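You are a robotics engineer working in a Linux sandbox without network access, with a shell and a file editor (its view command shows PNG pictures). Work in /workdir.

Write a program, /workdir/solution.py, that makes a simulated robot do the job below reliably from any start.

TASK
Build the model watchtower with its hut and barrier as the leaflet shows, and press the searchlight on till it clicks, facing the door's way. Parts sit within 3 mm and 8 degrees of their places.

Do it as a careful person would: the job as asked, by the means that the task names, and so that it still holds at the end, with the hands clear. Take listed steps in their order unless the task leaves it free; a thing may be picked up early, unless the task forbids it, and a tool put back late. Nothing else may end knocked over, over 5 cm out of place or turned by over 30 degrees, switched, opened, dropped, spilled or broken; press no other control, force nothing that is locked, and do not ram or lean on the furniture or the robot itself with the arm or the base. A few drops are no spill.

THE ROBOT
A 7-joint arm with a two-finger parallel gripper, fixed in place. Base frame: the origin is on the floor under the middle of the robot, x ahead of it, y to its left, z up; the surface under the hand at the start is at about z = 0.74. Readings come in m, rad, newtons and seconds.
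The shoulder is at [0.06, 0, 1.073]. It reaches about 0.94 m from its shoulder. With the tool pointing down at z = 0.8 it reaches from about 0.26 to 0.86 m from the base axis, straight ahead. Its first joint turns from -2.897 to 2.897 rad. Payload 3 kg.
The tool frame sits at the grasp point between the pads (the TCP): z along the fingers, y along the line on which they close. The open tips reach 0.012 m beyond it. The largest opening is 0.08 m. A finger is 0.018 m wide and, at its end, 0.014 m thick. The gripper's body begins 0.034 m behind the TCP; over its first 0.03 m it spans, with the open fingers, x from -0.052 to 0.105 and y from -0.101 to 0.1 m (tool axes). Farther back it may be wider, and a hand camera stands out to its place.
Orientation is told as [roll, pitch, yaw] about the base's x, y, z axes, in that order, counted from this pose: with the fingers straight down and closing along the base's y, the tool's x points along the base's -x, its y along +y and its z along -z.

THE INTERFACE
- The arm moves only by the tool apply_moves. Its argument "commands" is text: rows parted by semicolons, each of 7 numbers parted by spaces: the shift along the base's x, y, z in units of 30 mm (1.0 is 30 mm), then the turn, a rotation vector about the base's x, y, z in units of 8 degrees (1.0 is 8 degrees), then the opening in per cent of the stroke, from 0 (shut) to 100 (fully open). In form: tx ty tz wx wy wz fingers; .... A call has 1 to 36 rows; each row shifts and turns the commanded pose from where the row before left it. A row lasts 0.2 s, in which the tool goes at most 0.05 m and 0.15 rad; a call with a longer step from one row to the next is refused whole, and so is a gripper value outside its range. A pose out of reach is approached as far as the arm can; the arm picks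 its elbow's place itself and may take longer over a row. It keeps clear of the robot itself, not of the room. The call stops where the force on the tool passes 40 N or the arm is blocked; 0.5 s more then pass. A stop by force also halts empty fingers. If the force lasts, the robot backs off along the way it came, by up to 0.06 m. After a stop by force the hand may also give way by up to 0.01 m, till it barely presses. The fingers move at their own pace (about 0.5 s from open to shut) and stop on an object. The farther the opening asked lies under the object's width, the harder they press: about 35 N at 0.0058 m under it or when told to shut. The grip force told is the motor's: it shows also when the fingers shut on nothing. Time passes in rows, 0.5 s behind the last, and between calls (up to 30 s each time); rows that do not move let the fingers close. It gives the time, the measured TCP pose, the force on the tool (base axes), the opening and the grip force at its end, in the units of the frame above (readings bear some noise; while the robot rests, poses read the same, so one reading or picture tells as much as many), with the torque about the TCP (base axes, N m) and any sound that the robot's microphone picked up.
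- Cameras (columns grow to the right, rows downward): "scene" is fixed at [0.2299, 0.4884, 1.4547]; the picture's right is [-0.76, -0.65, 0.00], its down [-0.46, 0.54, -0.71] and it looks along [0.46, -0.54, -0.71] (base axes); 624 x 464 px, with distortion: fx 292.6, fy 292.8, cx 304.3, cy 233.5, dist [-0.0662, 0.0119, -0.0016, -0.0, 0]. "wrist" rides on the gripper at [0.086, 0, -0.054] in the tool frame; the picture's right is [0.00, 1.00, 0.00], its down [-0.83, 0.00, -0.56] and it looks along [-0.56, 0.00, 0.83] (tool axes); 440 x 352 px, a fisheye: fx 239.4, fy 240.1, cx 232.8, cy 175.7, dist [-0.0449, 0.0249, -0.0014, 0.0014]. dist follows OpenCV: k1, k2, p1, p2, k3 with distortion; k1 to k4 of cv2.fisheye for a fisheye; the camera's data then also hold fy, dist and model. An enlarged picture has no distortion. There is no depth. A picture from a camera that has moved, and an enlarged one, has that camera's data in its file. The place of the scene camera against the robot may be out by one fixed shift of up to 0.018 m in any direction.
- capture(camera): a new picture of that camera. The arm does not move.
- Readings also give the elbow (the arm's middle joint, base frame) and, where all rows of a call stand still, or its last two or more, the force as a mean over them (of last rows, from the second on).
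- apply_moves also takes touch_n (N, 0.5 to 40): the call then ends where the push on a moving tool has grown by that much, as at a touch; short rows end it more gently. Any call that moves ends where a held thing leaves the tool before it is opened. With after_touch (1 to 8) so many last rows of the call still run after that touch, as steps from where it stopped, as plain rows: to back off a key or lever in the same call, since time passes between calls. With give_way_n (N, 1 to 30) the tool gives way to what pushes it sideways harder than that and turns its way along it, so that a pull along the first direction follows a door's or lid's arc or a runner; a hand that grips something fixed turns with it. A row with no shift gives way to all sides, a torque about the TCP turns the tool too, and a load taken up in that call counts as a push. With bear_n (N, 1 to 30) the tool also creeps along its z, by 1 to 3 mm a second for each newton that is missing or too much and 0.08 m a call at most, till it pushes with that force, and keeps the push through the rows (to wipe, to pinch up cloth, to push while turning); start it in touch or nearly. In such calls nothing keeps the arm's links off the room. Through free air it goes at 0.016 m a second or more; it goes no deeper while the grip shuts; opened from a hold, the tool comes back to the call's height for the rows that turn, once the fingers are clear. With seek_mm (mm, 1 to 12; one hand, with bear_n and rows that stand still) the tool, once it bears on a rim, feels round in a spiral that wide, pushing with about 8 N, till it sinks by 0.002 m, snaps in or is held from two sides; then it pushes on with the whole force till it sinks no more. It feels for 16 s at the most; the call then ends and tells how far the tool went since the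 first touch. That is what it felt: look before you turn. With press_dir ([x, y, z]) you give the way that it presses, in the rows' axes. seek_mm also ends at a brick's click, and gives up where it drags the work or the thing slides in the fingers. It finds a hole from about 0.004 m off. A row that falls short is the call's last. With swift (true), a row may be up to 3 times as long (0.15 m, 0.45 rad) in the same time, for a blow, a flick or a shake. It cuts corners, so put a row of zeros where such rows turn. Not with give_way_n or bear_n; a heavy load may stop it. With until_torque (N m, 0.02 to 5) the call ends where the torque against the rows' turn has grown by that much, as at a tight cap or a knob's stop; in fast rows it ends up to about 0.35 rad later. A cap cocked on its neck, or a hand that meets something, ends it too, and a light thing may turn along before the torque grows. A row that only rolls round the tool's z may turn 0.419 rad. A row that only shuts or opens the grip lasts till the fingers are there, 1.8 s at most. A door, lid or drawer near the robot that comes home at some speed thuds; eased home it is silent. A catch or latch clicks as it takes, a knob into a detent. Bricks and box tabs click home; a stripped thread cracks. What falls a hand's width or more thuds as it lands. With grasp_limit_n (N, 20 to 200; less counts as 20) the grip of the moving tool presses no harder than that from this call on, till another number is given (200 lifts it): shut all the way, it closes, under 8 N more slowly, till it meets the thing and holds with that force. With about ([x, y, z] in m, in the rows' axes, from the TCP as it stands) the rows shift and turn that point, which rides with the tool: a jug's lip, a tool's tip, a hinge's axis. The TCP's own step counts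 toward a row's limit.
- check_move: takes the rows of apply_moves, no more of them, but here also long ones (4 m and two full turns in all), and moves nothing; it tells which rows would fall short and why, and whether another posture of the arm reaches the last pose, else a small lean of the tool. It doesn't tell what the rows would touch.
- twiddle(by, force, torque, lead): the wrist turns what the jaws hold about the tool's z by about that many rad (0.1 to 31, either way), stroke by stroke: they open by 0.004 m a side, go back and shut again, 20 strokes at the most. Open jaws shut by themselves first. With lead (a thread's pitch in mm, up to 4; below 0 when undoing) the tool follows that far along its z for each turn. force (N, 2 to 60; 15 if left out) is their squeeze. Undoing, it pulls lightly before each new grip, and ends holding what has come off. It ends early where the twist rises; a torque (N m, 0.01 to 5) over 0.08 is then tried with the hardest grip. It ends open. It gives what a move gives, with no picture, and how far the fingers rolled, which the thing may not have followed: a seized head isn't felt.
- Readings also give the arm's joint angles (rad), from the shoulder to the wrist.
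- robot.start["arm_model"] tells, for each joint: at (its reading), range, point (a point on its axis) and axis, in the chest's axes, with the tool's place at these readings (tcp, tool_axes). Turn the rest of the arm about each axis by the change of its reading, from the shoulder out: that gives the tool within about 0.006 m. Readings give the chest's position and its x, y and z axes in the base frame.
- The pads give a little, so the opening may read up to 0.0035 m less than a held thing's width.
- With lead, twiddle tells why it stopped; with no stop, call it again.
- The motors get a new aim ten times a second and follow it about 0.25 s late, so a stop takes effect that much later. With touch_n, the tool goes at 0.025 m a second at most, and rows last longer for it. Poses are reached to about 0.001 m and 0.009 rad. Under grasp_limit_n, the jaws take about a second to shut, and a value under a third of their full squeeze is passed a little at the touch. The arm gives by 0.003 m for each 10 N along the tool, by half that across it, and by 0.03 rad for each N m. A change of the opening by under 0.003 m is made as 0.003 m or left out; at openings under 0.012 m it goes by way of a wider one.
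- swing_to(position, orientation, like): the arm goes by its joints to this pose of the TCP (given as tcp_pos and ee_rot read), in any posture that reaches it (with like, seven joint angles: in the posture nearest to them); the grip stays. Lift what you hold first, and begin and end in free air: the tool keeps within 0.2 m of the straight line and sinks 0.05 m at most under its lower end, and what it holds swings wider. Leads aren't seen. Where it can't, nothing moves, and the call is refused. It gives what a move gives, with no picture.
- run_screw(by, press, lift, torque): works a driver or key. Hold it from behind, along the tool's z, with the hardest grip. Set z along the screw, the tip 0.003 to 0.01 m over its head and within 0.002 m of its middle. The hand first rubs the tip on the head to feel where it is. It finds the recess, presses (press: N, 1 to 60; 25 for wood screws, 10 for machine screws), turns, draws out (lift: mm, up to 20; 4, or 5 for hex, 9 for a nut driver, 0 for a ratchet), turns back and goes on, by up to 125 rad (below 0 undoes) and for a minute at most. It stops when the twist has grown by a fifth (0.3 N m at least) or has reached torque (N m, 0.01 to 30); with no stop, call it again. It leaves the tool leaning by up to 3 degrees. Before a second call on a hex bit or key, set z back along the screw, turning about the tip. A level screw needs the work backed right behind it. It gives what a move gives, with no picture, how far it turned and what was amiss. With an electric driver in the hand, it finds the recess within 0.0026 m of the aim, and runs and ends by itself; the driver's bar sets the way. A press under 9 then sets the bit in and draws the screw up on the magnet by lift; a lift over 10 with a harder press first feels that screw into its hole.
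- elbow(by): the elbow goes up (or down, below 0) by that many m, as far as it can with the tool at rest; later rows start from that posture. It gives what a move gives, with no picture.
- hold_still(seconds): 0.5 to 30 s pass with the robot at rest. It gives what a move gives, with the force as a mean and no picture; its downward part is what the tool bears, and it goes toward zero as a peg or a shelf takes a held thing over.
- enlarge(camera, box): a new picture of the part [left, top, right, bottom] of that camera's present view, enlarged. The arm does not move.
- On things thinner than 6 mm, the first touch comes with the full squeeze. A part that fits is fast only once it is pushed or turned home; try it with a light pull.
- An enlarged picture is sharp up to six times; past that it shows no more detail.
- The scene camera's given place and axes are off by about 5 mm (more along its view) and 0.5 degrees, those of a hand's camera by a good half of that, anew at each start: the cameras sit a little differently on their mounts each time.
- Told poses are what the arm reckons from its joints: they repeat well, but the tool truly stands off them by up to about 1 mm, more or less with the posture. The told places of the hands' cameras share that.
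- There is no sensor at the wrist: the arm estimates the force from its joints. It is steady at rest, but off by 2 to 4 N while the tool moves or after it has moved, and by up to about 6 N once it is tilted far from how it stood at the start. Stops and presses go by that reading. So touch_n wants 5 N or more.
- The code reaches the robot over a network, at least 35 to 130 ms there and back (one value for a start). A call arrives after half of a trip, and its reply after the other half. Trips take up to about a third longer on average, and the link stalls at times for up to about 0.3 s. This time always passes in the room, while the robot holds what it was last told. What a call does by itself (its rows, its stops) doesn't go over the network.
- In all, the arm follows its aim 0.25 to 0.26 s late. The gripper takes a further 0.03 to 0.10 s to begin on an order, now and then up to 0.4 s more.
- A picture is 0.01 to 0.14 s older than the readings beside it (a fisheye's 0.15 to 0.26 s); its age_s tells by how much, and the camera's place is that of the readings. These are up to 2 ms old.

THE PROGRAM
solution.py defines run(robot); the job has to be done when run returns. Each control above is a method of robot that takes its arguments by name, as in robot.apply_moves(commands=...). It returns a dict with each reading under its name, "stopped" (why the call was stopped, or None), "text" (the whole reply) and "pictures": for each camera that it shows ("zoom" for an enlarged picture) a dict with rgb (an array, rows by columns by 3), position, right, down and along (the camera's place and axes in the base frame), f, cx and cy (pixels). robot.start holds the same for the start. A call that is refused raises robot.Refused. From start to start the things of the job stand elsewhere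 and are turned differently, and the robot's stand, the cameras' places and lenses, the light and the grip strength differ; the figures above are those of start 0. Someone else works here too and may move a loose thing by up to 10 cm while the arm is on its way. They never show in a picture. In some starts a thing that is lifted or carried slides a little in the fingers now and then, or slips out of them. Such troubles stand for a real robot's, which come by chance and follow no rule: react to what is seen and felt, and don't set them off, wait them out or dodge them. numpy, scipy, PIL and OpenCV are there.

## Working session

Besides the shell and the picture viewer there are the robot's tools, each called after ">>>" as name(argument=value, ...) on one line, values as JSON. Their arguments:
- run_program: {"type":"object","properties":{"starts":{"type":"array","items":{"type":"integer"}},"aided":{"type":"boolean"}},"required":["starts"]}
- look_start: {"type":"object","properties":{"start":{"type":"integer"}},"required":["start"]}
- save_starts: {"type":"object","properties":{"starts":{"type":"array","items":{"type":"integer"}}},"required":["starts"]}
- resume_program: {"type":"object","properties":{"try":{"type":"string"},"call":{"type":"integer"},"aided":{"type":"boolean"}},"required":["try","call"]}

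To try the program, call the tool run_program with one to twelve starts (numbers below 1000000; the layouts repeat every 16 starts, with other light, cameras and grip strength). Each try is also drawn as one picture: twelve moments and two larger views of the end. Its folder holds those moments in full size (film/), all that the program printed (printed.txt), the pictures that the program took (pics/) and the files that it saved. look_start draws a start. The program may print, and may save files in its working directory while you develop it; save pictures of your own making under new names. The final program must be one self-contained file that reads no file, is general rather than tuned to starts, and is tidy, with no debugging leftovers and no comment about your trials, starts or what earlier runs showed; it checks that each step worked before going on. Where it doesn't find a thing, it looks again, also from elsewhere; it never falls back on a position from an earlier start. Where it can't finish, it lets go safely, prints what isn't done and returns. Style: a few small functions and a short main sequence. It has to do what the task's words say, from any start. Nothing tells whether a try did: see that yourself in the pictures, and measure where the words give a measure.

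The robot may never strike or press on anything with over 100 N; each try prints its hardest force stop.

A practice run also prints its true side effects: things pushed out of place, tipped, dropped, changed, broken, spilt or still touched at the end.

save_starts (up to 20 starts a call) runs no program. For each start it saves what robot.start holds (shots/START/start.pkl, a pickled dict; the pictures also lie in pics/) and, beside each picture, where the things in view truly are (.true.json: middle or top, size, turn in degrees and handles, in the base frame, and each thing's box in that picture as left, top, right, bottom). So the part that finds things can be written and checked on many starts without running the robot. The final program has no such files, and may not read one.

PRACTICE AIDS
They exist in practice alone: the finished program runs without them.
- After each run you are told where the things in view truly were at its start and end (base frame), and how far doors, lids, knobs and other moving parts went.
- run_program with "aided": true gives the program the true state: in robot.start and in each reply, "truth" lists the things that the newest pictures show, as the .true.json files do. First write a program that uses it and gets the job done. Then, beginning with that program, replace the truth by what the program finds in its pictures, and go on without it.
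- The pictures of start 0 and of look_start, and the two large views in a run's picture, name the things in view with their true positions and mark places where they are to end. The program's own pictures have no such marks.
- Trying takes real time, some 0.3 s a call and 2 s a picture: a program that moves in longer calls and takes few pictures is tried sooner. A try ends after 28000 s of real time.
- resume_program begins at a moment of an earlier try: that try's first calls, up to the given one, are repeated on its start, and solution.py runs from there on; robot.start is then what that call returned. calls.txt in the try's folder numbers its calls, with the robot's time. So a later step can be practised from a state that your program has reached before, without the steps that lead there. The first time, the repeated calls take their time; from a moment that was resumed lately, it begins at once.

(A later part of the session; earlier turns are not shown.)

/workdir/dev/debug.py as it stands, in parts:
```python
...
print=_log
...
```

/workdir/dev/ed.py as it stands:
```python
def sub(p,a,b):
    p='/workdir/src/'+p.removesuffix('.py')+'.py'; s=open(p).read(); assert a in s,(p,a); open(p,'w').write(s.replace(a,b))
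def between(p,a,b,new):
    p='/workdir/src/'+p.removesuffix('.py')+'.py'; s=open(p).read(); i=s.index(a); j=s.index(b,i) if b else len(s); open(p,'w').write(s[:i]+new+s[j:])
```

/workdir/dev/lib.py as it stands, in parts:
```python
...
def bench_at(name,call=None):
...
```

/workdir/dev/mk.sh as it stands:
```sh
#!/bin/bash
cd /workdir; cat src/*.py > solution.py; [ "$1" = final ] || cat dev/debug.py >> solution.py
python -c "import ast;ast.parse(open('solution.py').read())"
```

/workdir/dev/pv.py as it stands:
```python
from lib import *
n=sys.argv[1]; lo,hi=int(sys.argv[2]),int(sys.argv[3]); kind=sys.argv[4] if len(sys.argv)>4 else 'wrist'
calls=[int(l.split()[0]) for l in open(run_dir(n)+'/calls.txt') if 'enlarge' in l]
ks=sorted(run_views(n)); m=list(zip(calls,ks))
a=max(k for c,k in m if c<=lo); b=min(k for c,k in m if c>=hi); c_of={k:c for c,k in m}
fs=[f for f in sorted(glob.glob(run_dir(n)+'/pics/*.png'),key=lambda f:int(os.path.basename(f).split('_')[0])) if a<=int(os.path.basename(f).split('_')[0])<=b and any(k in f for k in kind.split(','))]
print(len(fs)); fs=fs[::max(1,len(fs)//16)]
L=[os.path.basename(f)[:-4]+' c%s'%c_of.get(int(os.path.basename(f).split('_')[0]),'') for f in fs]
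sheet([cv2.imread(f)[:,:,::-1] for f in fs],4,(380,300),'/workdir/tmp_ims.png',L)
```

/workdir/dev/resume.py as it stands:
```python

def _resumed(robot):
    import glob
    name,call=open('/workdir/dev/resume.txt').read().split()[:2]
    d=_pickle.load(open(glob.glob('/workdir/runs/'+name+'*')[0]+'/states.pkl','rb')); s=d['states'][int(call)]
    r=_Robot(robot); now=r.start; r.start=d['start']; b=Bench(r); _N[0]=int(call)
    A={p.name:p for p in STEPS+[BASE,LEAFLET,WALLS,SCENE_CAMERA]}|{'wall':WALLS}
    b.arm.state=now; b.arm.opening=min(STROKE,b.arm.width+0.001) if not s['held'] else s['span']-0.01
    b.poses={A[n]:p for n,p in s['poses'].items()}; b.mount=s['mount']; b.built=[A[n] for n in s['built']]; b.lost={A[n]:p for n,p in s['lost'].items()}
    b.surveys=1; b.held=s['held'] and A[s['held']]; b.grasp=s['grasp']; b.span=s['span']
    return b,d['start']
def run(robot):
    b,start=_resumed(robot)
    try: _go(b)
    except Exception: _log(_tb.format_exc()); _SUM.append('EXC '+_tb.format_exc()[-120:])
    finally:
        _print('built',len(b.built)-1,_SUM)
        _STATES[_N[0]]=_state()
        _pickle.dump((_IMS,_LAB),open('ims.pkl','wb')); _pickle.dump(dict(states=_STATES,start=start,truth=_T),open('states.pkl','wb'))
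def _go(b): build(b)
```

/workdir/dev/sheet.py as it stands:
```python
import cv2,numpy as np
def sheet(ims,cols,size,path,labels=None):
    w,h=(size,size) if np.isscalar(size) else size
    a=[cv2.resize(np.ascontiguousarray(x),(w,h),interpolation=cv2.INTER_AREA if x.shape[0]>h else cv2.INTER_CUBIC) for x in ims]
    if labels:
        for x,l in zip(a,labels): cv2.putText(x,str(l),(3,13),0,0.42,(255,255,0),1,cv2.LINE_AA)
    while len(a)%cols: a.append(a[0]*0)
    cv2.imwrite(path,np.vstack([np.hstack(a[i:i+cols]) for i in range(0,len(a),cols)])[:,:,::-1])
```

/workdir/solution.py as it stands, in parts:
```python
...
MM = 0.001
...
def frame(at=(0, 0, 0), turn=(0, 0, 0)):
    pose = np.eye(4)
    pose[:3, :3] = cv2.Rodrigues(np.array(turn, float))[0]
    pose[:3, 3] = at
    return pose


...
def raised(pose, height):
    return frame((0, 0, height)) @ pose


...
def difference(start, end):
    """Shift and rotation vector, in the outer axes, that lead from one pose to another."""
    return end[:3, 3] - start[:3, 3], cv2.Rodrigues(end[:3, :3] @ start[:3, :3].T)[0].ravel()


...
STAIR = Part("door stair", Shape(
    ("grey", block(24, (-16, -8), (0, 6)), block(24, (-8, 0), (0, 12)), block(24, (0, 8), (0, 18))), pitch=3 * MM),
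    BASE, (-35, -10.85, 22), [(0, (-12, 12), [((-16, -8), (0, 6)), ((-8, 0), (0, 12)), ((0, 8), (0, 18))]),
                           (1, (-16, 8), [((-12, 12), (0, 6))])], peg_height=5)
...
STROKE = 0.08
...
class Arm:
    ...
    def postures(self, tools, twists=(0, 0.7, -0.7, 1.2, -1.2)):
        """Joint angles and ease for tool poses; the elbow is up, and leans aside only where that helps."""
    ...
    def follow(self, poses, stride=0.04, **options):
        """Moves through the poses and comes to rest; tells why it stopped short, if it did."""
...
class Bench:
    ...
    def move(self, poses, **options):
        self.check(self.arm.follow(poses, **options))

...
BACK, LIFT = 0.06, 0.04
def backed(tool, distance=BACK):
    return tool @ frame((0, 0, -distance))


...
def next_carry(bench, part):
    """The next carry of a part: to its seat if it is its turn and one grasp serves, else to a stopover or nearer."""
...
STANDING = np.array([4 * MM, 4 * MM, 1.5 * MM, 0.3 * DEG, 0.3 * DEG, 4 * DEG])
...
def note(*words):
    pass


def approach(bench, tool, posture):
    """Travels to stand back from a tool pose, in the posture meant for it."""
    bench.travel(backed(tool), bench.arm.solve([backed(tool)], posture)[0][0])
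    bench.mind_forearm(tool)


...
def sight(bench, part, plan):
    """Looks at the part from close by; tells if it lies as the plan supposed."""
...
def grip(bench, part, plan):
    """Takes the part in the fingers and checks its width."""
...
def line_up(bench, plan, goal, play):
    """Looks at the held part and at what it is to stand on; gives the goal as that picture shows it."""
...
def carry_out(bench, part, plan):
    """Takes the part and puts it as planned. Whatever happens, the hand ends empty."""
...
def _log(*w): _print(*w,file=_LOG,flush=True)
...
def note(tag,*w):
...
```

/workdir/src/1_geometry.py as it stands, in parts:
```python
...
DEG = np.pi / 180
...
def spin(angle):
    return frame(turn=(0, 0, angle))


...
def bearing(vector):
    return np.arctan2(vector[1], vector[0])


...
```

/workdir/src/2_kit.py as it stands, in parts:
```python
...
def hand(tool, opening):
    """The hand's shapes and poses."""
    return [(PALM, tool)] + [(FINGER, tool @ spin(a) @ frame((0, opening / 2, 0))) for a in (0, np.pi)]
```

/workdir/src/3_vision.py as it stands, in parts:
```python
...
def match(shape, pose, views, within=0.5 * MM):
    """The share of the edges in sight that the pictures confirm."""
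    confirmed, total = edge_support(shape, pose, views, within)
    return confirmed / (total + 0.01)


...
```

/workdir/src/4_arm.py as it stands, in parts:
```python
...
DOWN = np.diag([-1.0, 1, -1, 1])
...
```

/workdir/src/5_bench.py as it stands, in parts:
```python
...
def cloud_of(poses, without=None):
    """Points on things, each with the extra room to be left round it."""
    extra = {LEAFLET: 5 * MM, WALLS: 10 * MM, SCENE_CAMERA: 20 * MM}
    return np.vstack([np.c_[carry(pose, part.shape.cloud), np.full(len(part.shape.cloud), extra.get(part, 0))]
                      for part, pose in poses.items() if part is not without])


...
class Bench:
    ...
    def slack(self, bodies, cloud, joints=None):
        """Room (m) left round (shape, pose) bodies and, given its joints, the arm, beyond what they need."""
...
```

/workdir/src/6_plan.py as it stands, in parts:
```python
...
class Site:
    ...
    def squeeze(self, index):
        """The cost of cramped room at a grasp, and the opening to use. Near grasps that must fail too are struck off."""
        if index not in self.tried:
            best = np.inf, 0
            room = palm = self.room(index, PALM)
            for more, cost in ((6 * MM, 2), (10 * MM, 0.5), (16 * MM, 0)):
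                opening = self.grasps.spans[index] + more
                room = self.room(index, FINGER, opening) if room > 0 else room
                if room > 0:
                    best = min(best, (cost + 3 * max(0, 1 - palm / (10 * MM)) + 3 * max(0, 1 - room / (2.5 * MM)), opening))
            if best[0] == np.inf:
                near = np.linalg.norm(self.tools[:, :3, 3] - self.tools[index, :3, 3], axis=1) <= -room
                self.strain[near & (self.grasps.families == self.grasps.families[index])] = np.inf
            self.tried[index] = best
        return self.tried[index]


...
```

```bash
cd /workdir; cat > tmp/e.py <<'E'
import sys; sys.path.insert(0,'/workdir/dev')
from ed import *
sub('6_plan','''                    best = min(best, (cost + 3 * max(0, 1 - palm / (10 * MM)) + 3 * max(0, 1 - room / (2.5 * MM)), opening))
''','''                    cost += 3 * max(0, 1 - (palm + self.spare) / (8 * MM)) + 3 * max(0, 1 - room / (2.5 * MM))
                    best = min(best, (cost, opening))
''')
E
python tmp/e.py; cat > dev/x_seek.py <<'E'
def _go(b):
    arm=b.arm; part=STAIR
    for _ in range(4):
        plan=next_carry(b,part); note('plan',part,plan)
        if not sight(b,part,plan): continue
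        if plan.final: break
        carry_out(b,part,plan)
    grip(b,part,plan); b.move([raised(arm.tool,LIFT)],stride=.02)
    hover=part.peg_height+3*MM
    for dx,dy in [(0,0),(0,2.5),(-2.5,0),(2,-2),(0,-3.5)]:
        approach(b, raised(plan.goal, hover) @ b.grasp, plan.postures[1])
        goal=line_up(b,plan,plan.goal,STANDING)
        tool=frame((dx*MM,dy*MM,0))@goal@b.grasp
        above=raised(tool,hover+8*MM)
        arm.follow([backed(above, 0.04), above, raised(above, -8 * MM)], stride=5 * MM, touch_n=12)
        st=arm.follow([raised(tool, hover - MM), raised(tool, -5 * MM)], stride=1.5 * MM, touch_n=8)
        _log('probe',dx,dy,bool(st),difference(goal@b.grasp,arm.tool)[0]/MM,arm.state['contact_force'])
        if arm.tool[2,3]-tool[2,3]>2.8*MM:
            t=arm.state['time']
            arm.state=arm.robot.apply_moves(commands='0 0 0 0 0 0 %.2f;0 0 0 0 0 0 %.2f'%((100*arm.opening/STROKE,)*2),bear_n=10,seek_mm=4,press_dir=[0,0,-1])
            _log('seek %.1fs'%(arm.state['time']-t),difference(goal@b.grasp,arm.tool)[0]/MM,arm.state['contact_force'],arm.state['stopped'],arm.state['text'][:600])
        arm.follow([raised(arm.tool,12*MM)],stride=3*MM); arm.follow([backed(arm.tool)],stride=.015)
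    line_up(b,plan,plan.goal,STANDING)
E
echo "024_start107 188" > dev/resume.txt; dev/mk.sh; cat dev/resume.py dev/x_seek.py >> solution.py
```

```text
(no output)
```

>>> resume_program(try="024_start107", call=188, aided=true)

```text
start 107: the program ran to its end; ended at 476 s after 48 calls; force stops 0; side effects: tower steps is still touched; picture: runs/026_start107/film.png
truly, at the start (base frame, m): tower base middle [0.729, 0.183, 0.755], turned -90.0 degrees; door storey middle [0.565, -0.144, 0.77], turned -94.0 degrees; slit storey middle [0.563, 0.452, 0.763], turned 146.0 degrees; window storey middle [0.599, 0.092, 0.766], turned -8.0 degrees; tower ledge middle [0.528, 0.339, 0.751], turned -58.0 degrees; lookout cabin middle [0.76, 0.355, 0.762], turned -94.0 degrees; railed roof middle [0.704, 0.017, 0.752], turned -120.0 degrees; door stair middle [0.751, 0.467, 0.749], turned -28.0 degrees; sentry hut middle [0.572, 0.209, 0.764], turned -122.0 degrees; pointed roof middle [0.547, -0.073, 0.751], turned -114.0 degrees; striped barrier middle [0.473, 0.041, 0.752], turned -29.0 degrees; searchlight middle [0.651, -0.164, 0.75], turned 127.0 degrees
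truly, at the end (base frame, m): tower base middle [0.736, 0.186, 0.755], turned -91.0 degrees; door storey middle [0.757, 0.22, 0.792], turned -90.0 degrees; slit storey middle [0.757, 0.22, 0.837], turned 90.0 degrees; window storey middle [0.599, 0.092, 0.766], turned -8.0 degrees; tower ledge middle [0.528, 0.339, 0.751], turned -58.0 degrees; lookout cabin middle [0.76, 0.355, 0.762], turned -94.0 degrees; railed roof middle [0.704, 0.017, 0.752], turned -120.0 degrees; door stair middle [0.68, 0.219, 0.832], turned -90.0 degrees; sentry hut middle [0.763, 0.138, 0.786], turned -91.0 degrees; pointed roof middle [0.763, 0.138, 0.815], turned -1.0 degrees; striped barrier middle [0.473, 0.041, 0.752], turned -29.0 degrees; searchlight middle [0.651, -0.164, 0.75], turned 127.0 degrees; leaflet middle [0.926, 0.165, 0.873], turned -89.0 degrees
built 4 []
```

```bash
cd /workdir; cut -c1-700 runs/026_start107/log.txt
```

```text
188 332s plan door stair FINAL grasp [ 0.  -7.  19.5] z[-0.   0.5 -0.9] x[-0.   0.9  0.5] span24 open40/40 goal[719.2 217.5 762. ] up1.0 j3 0.7/0.7 cpu3
194 343s take door stair [-1.6  1.4  0. ] [-0.  0. -0.] m0.83/0.17 [752.6 467.7 749. ] T[751 467 749] y-28 t0
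197 348s grip -0.5 35.0 [-1.8, 0.2, -0.9]
203 357s held door stair [-0.5  0.7 -0.7] [-0.1  0.4 -0. ] m0.85/0.12
203 357s support tower base [ 0.6  0.3 -0.1] [-0.1 -0.1  0.1] m0.85/1.44 [730.5 182.9 755.1] T[728 183 755] y-90 t0
probe 0 0 True [-0.1 -0.1 -0.4] [0.3, 0.4, 0.2]
209 368s held door stair [0.3 0.4 0.7] [-0.1 -0.  -0. ] m0.87/0.13
209 368s support tower base [1.4 0.2 0.5] [-0.2 -0.1  0.1] m0.84/1.35 [731.3 182.8 755.7] T[728 183 755] y-90 t0
probe 0 2.5 True [-0.1  2.4  4.5] [0.7, 0.2, -0.8]
  #212 apply_moves None {'the tool went since the first touch': [0.0022, 0.0033, -0.005]}
seek 17.2s [ 2.2  5.8 -0.7] [-6.1, 2.3, 7.2] None time: 390.5
tcp_pos: [0.7157, 0.2227, 0.7818]
ee_rot: [0.0, 0.52, -3.14]
contact_force: [-6.1, 2.3, 7.2]
mean force: [-0.58, 0.09, 6.86]
torque: [-0.12, -0.18, -0.07]
gripper_width: 0.0235
gripper_force: 35.5
joint angles: [-0.216, 0.899, 0.552, 1.759, -1.595, 0.438, -1.641]
elbow: [0.354, -0.0199, 1.215]
joints allow a turn about the tool's z of: [3.665, -1.92]
the tool went since the first touch: [0.0022, 0.0033, -0.005]
chest position: [-0.0002, -0.0001, 1.0729]
chest axes: [[1.0, 0.0, 0.0003], [0.0, 1.0, 0.0], [-0.0003, 0.0, 1.0]]
216 395s held door stair [ 0.2 -0.1 -0.1] [ 0.  -0.2  0.1] m0.85/0.13
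216 395s support tower base [-0.2 -0.4 -1.8] [ 0.  -0.1 -0.7] m0.47/1.41 [729.8 182.1 753.4] T[731 188 755] y-91 t0
probe -2.5 0 True [-2.3  1.2  6.4] [-0.6, -0.1, 1.6]
  #219 apply_moves None {'the tool went since the first touch': [-0.0047, 0.0055, -0.0049]}
seek 17.2s [-7.1  6.5  1.5] [-4.8, 3.8, 8.1] None time: 417.4
tcp_pos: [0.7052, 0.223, 0.7819]
ee_rot: [0.0, 0.513, 3.135]
contact_force: [-4.8, 3.8, 8.1]
mean force: [-0.67, 0.12, 7.41]
torque: [-0.24, 0.01, -0.16]
gripper_width: 0.0235
gripper_force: 34.8
joint angles: [-0.218, 0.88, 0.553, 1.792, -1.604, 0.442, -1.611]
elbow: [0.351, -0.0202, 1.22]
joints allow a turn about the tool's z of: [3.665, -1.92]
the tool went since the first touch: [-0.0047, 0.0055, -0.0049]
chest position: [-0.0002, -0.0001, 1.0729]
chest axes: [[1.0, 0.0, 0.0003], [0.0, 1.0, 0.0], [-0.0003, 0.0, 1.0]]
223 422s held door stair [-0.1  0.2  0.1] [ 0.  -0.2  0.1] m0.83/0.13
223 422s support tower base [0.4 0.3 0.7] [0.1 0.1 0.3] m0.39/1.37 [730.4 182.8 755.8] T[733 188 755] y-91 t0
probe 2 -2 True [ 2.7 -2.3  3.9] [0.0, 0.9, 0.6]
  #226 apply_moves None {'the tool went since the first touch': [-0.0003, -0.0011, 0.0]}
seek 17.2s [ 2.3 -3.3  3.9] [0.6, -0.8, 7.4] None time: 445.0
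tcp_pos: [0.7148, 0.2134, 0.7868]
ee_rot: [-0.003, 0.522, -3.141]
contact_force: [0.6, -0.8, 7.4]
mean force: [-0.03, 0.38, 6.63]
torque: [-0.02, -0.18, -0.1]
gripper_width: 0.0235
gripper_force: 35.9
joint angles: [-0.232, 0.88, 0.548, 1.78, -1.593, 0.419, -1.644]
elbow: [0.35, -0.025, 1.22]
joints allow a turn about the tool's z of: [3.665, -1.92]
the tool went since the first touch: [-0.0003, -0.0011, 0.0]
chest position: [-0.0001, -0.0002, 1.0729]
chest axes: [[1.0, 0.0, 0.0002], [0.0, 1.0, 0.0001], [-0.0002, -0.0001, 1.0]]
230 450s held door stair [ 0.5 -0.   0.2] [0.1 0.  0.1] m0.88/0.13
230 450s support tower base [ 0.6  1.  -0.2] [0.1 0.1 0.6] m0.37/1.40 [730.6 183.5 754.9] T[734 187 755] y-91 t0
probe 0 -3.5 True [ 0.4 -4.1  5.1] [-0.3, 0.4, 0.6]
  #233 apply_moves None {'the tool went since the first touch': [-0.0045, 0.0058, -0.0048]}
seek 17.2s [-4.1  1.6  0.2] [-2.2, 0.1, 4.1] None time: 472.5
tcp_pos: [0.708, 0.219, 0.7819]
ee_rot: [0.003, 0.511, 3.142]
contact_force: [-2.2, 0.1, 4.1]
mean force: [-0.43, -0.41, 6.98]
torque: [0.02, -0.05, -0.18]
gripper_width: 0.0235
gripper_force: 35.1
joint angles: [-0.225, 0.881, 0.553, 1.789, -1.595, 0.438, -1.632]
elbow: [0.3509, -0.0219, 1.2198]
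joints allow a turn about the tool's z of: [3.665, -1.92]
the tool went since the first touch: [-0.0045, 0.0058, -0.0048]
chest position: [-0.0001, -0.0001, 1.0729]
chest axes: [[1.0, 0.0, 0.0002], [0.0, 1.0, 0.0], [-0.0002, 0.0, 1.0]]
236 476s held door stair [-0.4 -0.   0.4] [ 0.  -0.2  0. ] m0.87/0.13
236 476s support tower base [ 0.1 -0.6 -1. ] [ 0.1 -0.1 -1. ] m0.53/1.52 [730.1 181.9 754.2] T[736 186 755] y-91 t0
```

```bash
cd /workdir; cat > tmp/a2.py <<'E'
import re,glob,collections,numpy as np
D=collections.defaultdict(list); A=collections.defaultdict(list); H=collections.defaultdict(list)
for f in glob.glob('/workdir/runs/0[12]*/log.txt'):
    if any(x in f for x in('107','018_')): continue
    cur=None;first=True
    for l in open(f):
        m=re.match(r'\d+ \d+s plan (\w+ \w+|searchlight)',l)
        if m: cur=m.group(1); first=True
        m=re.match(r'\d+ \d+s (support|after|held|take) (.*?) \[.* m([\d.]+)/([\d.]+)',l)
        if m and m.group(1)=='support':
            D[cur,first].append((float(m.group(3)),float(m.group(4)),f[14:26])); first=False
        if m and m.group(1)=='after': A[m.group(2)].append((float(m.group(3)),float(m.group(4))))
for k in sorted(D):
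    v=sorted(D[k]); print(k,len(v),'low',[(a,b) for a,b,c in v[:5]],'med',v[len(v)//2][:2],'tot min',min(x[1] for x in v))
for k in A: v=sorted(A[k]); print('after',k,len(v),v[:6],v[len(v)//2])
E
python tmp/a2.py
```

```text
('door stair', False) 35 low [(0.0, 0.0), (0.0, 0.0), (0.0, 0.0), (0.0, 0.0), (0.0, 0.0)] med (0.4, 0.01) tot min 0.0
('door stair', True) 17 low [(0.78, 1.36), (0.81, 1.37), (0.82, 1.39), (0.83, 1.4), (0.85, 1.25)] med (0.86, 1.43) tot min 0.74
('door storey', False) 23 low [(0.58, 1.14), (0.78, 0.59), (0.79, 1.58), (0.85, 1.17), (0.86, 0.73)] med (0.9, 1.51) tot min 0.57
('door storey', True) 19 low [(0.77, 2.18), (0.8, 2.03), (0.8, 2.24), (0.81, 1.65), (0.81, 2.25)] med (0.84, 1.83) tot min 1.65
('lookout cabin', False) 16 low [(0.67, 0.15), (0.74, 0.16), (0.8, 0.17), (0.83, 0.18), (0.88, 0.15)] med (0.91, 0.17) tot min 0.15
('lookout cabin', True) 16 low [(0.74, 0.47), (0.76, 0.47), (0.77, 0.47), (0.78, 0.47), (0.8, 0.53)] med (0.83, 0.47) tot min 0.47
('pointed roof', False) 18 low [(0.54, 0.21), (0.57, 0.18), (0.58, 0.2), (0.59, 0.22), (0.62, 0.22)] med (0.86, 0.15) tot min 0.15
('pointed roof', True) 18 low [(0.68, 0.41), (0.71, 0.42), (0.71, 0.42), (0.74, 0.42), (0.75, 0.39)] med (0.79, 0.4) tot min 0.37
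('railed roof', False) 17 low [(0.86, 0.35), (0.87, 0.31), (0.88, 0.3), (0.88, 0.3), (0.9, 0.29)] med (0.92, 0.3) tot min 0.29
('railed roof', True) 16 low [(0.69, 0.61), (0.73, 0.61), (0.73, 0.61), (0.74, 0.51), (0.74, 0.53)] med (0.79, 0.63) tot min 0.51
('searchlight FINAL', False) 20 low [(0.52, 0.59), (0.57, 0.58), (0.61, 0.58), (0.62, 0.6), (0.62, 0.62)] med (0.65, 0.59) tot min 0.57
('searchlight FINAL', True) 15 low [(0.21, 1.0), (0.41, 1.02), (0.46, 1.01), (0.47, 1.01), (0.49, 1.01)] med (0.52, 1.01) tot min 0.96
('sentry hut', False) 18 low [(0.61, 1.47), (0.62, 1.42), (0.76, 0.66), (0.78, 1.39), (0.8, 1.2)] med (0.83, 1.25) tot min 0.46
('sentry hut', True) 18 low [(0.79, 2.08), (0.79, 2.54), (0.8, 2.52), (0.81, 1.79), (0.81, 2.1)] med (0.84, 1.89) tot min 1.41
('slit storey', False) 18 low [(0.79, 0.1), (0.84, 0.18), (0.87, 0.17), (0.87, 0.28), (0.88, 0.18)] med (0.9, 0.22) tot min 0.1
('slit storey', True) 18 low [(0.64, 0.6), (0.65, 0.52), (0.66, 0.48), (0.7, 0.47), (0.7, 0.48)] med (0.75, 0.52) tot min 0.47
('striped barrier', False) 35 low [(0.52, 0.52), (0.55, 0.53), (0.59, 0.53), (0.59, 0.56), (0.61, 0.51)] med (0.72, 0.49) tot min 0.45
('striped barrier', True) 17 low [(0.71, 1.24), (0.76, 1.19), (0.78, 2.13), (0.79, 1.24), (0.8, 2.14)] med (0.83, 1.19) tot min 1.09
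('tower ledge', False) 16 low [(0.82, 0.22), (0.84, 0.22), (0.87, 0.21), (0.87, 0.21), (0.88, 0.14)] med (0.9, 0.17) tot min 0.13
('tower ledge', True) 16 low [(0.73, 0.55), (0.73, 0.56), (0.74, 0.56), (0.75, 0.52), (0.76, 0.52)] med (0.78, 0.56) tot min 0.52
('window storey', False) 17 low [(0.77, 0.18), (0.8, 0.18), (0.81, 0.18), (0.81, 0.2), (0.83, 0.18)] med (0.88, 0.18) tot min 0.16
('window storey', True) 17 low [(0.69, 0.55), (0.7, 0.55), (0.71, 0.55), (0.71, 0.55), (0.73, 0.5)] med (0.75, 0.55) tot min 0.5
after railed roof 42 [(0.0, 0.0), (0.0, 0.0), (0.0, 0.0), (0.0, 0.0), (0.0, 0.0), (0.0, 0.0)] (0.69, 0.67)
after sentry hut 29 [(0.78, 0.72), (0.79, 0.7), (0.8, 0.42), (0.81, 0.38), (0.82, 0.5), (0.82, 0.5)] (0.85, 0.38)
after door storey 32 [(0.53, 0.49), (0.61, 0.86), (0.63, 0.98), (0.76, 0.59), (0.78, 0.43), (0.8, 0.9)] (0.83, 0.49)
after pointed roof 61 [(0.0, 0.0), (0.0, 0.0), (0.0, 0.0), (0.0, 0.0), (0.0, 0.0), (0.0, 0.0)] (0.77, 0.35)
after slit storey 27 [(0.39, 1.63), (0.41, 1.07), (0.41, 2.2), (0.48, 0.61), (0.8, 0.55), (0.8, 0.55)] (0.87, 0.55)
after door stair 66 [(0.0, 0.0), (0.0, 0.0), (0.0, 0.0), (0.0, 0.0), (0.0, 0.0), (0.0, 0.0)] (0.84, 0.25)
after window storey 21 [(0.26, 1.65), (0.3, 2.21), (0.32, 1.12), (0.39, 0.57), (0.77, 0.57), (0.8, 0.57)] (0.84, 0.54)
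after striped barrier 53 [(0.0, 0.0), (0.0, 0.0), (0.0, 0.0), (0.0, 0.0), (0.0, 0.0), (0.0, 0.0)] (0.89, 0.44)
after tower ledge 20 [(0.31, 2.05), (0.33, 1.52), (0.34, 1.0), (0.37, 0.54), (0.81, 0.54), (0.85, 0.52)] (0.89, 0.52)
after lookout cabin 21 [(0.25, 1.58), (0.25, 2.49), (0.27, 3.39), (0.3, 0.81), (0.79, 0.66), (0.81, 0.68)] (0.82, 0.68)
after searchlight 51 [(0.72, 0.53), (0.74, 0.24), (0.74, 0.25), (0.75, 0.24), (0.75, 0.47), (0.77, 0.3)] (0.81, 0.22)
```

```bash
cd /workdir; grep -n -i -E "stair|TROUBLE|#|~" runs/024_start111/log.txt | cut -c1-230 | head -30; grep -A4 "DRAG" runs/024_start111/log.txt | cut -c1-230; OMP_NUM_THREADS=1 python dev/pv.py 024_start111 119 135 wrist,zoom
```

```text
1:119 199s plan door stair DRAG grasp [16.3 -4.9 17. ] z[-0.5  0.1 -0.9] x[ 0.8 -0.2 -0.5] span22 open36/36 goal[642.4 613.  740. ] up1.0 j3 0.0/0.0 cpu39
2:124 209s take door stair [-0.5 -0.4 -0. ] [ 0.  -0.   0.5] m0.81/0.23 [696.7 595.9 749. ] T[697 597 749] y-154 t0
4:138 233s plan door stair None cpu44
16:162 275s plan door stair None cpu49
28:187 315s plan door stair None cpu52
31:  ~193 rows expected [-0.6  0.6  0.7  2.4 -1.   0.4  1. ] got [-0.3  0.5  0.4  2.5 -0.8  0.3  0.8] from [-0.5  0.3  0.7  2.5 -0.5  0.4  0.7]
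40:205 355s plan door stair None cpu67
43:209 360s TROUBLE the slit storey is not where it was
45:217 371s plan door stair None cpu72
56:237 404s plan door stair None cpu77
57:237 404s TROUBLE no grasp reaches the door stair
58:Trying anew: no grasp reaches the door stair.
62:242 410s plan door stair None cpu79
63:242 410s TROUBLE no grasp reaches the door stair
64:Trying anew: no grasp reaches the door stair.
68:246 413s plan door stair None cpu81
69:246 413s TROUBLE no grasp reaches the door stair
70:Trying anew: no grasp reaches the door stair.
74:250 416s plan door stair None cpu83
75:250 416s TROUBLE no grasp reaches the door stair
76:Trying anew: no grasp reaches the door stair.
80:254 418s plan door stair None cpu84
81:254 418s TROUBLE no grasp reaches the door stair
82:Trying anew: no grasp reaches the door stair.
86:258 421s plan door stair None cpu86
87:258 421s TROUBLE no grasp reaches the door stair
91:    ~~~~~~~^^^^^^^
94:    ~~~~~~~~^^^^^^^^^^^^
97:                ~~~~~~~~~~^^^^^^^^^^^^
99:    raise Trouble(f"no grasp reaches the {due.name}")
119 199s plan door stair DRAG grasp [16.3 -4.9 17. ] z[-0.5  0.1 -0.9] x[ 0.8 -0.2 -0.5] span22 open36/36 goal[642.4 613.  740. ] up1.0 j3 0.0/0.0 cpu39
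124 209s take door stair [-0.5 -0.4 -0. ] [ 0.  -0.   0.5] m0.81/0.23 [696.7 595.9 749. ] T[697 597 749] y-154 t0
127 215s grip -16.0 0.0 [0.0, 1.6, -0.9]
138 233s plan door stair None cpu44
138 233s plan sentry hut FINAL grasp [ 0.   0.  30.8] z[ 0.  0. -1.] x[-0.  1.  0.] span34 open50/50 goal[723.8 198.1 762. ] up1.0 j3 0.0/0.0 cpu48
4
```

View /workdir/tmp_ims.png

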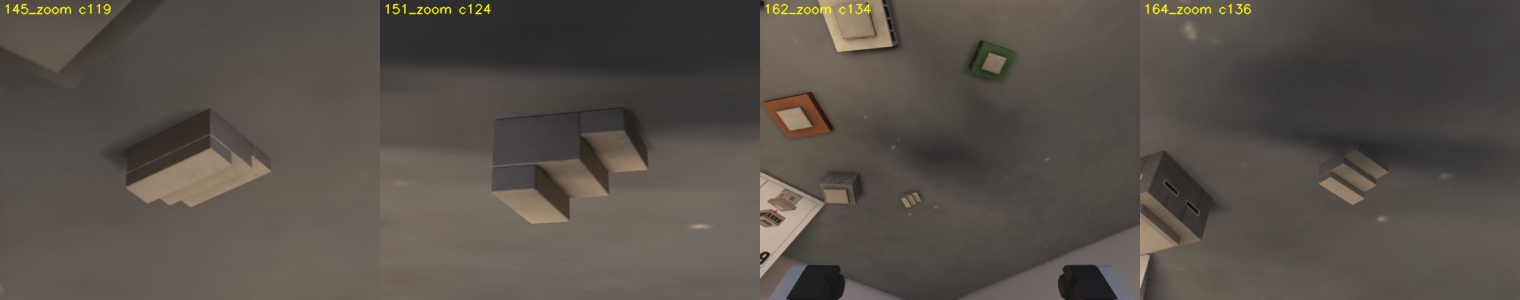

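```bash
cd /workdir; cat > tmp/a1.py <<'E'
import sys; sys.path.insert(0,'/workdir/dev')
from lib import *
b=bench_at('024_start111',119); b.surveys=1
print(b.arm.limits.T)
pose=b.poses[STAIR]; print(np.hypot(*pose[:2,3]),bearing(pose[:,3])/DEG,bearing(pose[:,0])/DEG)
cloud=cloud_of(b.obstacles,STAIR)
for tilt in (30,35,40,45,50,55,60):
  for roll in (0,np.pi):
    for x in np.arange(-6,25,2):
        z=max(19,0)
        tool=pose@frame((x*MM,-4*MM,z*MM))@frame(turn=(0,tilt*DEG,0))@spin(roll)@DOWN
        j,e=b.arm.postures([tool])
        if e[0]>-0.09: print(tilt,round(roll),x,j[0],e,'slack %.1f'%(1000*b.slack(hand(tool,.036),cloud))); break
E
time OMP_NUM_THREADS=1 python tmp/a1.py
```

```text
[[-2.86 -1.73 -2.86  0.1  -2.86 -0.58 -3.65]
 [ 2.86  1.73  2.86  3.04  2.86  3.12  2.08]]
0.916412322179374 40.30438250397512 -154.33223080413626
30 0 -2 [ 0.77  1.56  0.    0.46 -0.27  0.63 -2.64] [-0.09] slack -10.5
30 3 -2 [ 0.77  1.56  0.    0.46 -0.27  0.63  0.5 ] [-0.09] slack -10.5
35 0 -6 [ 0.76  1.51  0.    0.58 -0.38  0.49 -2.54] [0.03] slack -13.5
35 3 -6 [ 0.76  1.51  0.    0.58 -0.38  0.49  0.6 ] [0.03] slack -13.5
40 0 -6 [ 0.74  1.47  0.    0.7  -0.57  0.35 -2.37] [0.15] slack -16.3
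40 3 -6 [ 0.74  1.47  0.    0.7  -0.57  0.35  0.77] [0.15] slack -16.3
45 0 -6 [ 0.73  1.46  0.    0.72 -0.81  0.27 -2.15] [0.12] slack -18.9
45 3 -6 [ 0.73  1.46  0.    0.72 -0.8   0.27  0.99] [0.12] slack -20.8
50 0 -6 [ 0.71  1.48  0.    0.7  -1.07  0.23 -1.91] [0.08] slack -21.5
50 3 -6 [ 0.71  1.48  0.    0.7  -1.07  0.23  1.23] [0.08] slack -29.8
55 0 -6 [ 0.46  1.58  0.7   0.67 -2.03  0.43 -1.68] [0.12] slack -24.8
55 3 -6 [ 0.46  1.58  0.7   0.67 -2.02  0.43  1.46] [0.12] slack -38.4
60 0 -6 [ 0.46  1.58  0.7   0.68 -2.24  0.43 -1.48] [0.13] slack -27.2
60 3 -6 [ 0.46  1.58  0.7   0.68 -2.24  0.43  1.66] [0.13] slack -48.6
real	0m0.822s
user	0m0.794s
sys	0m0.020s
```

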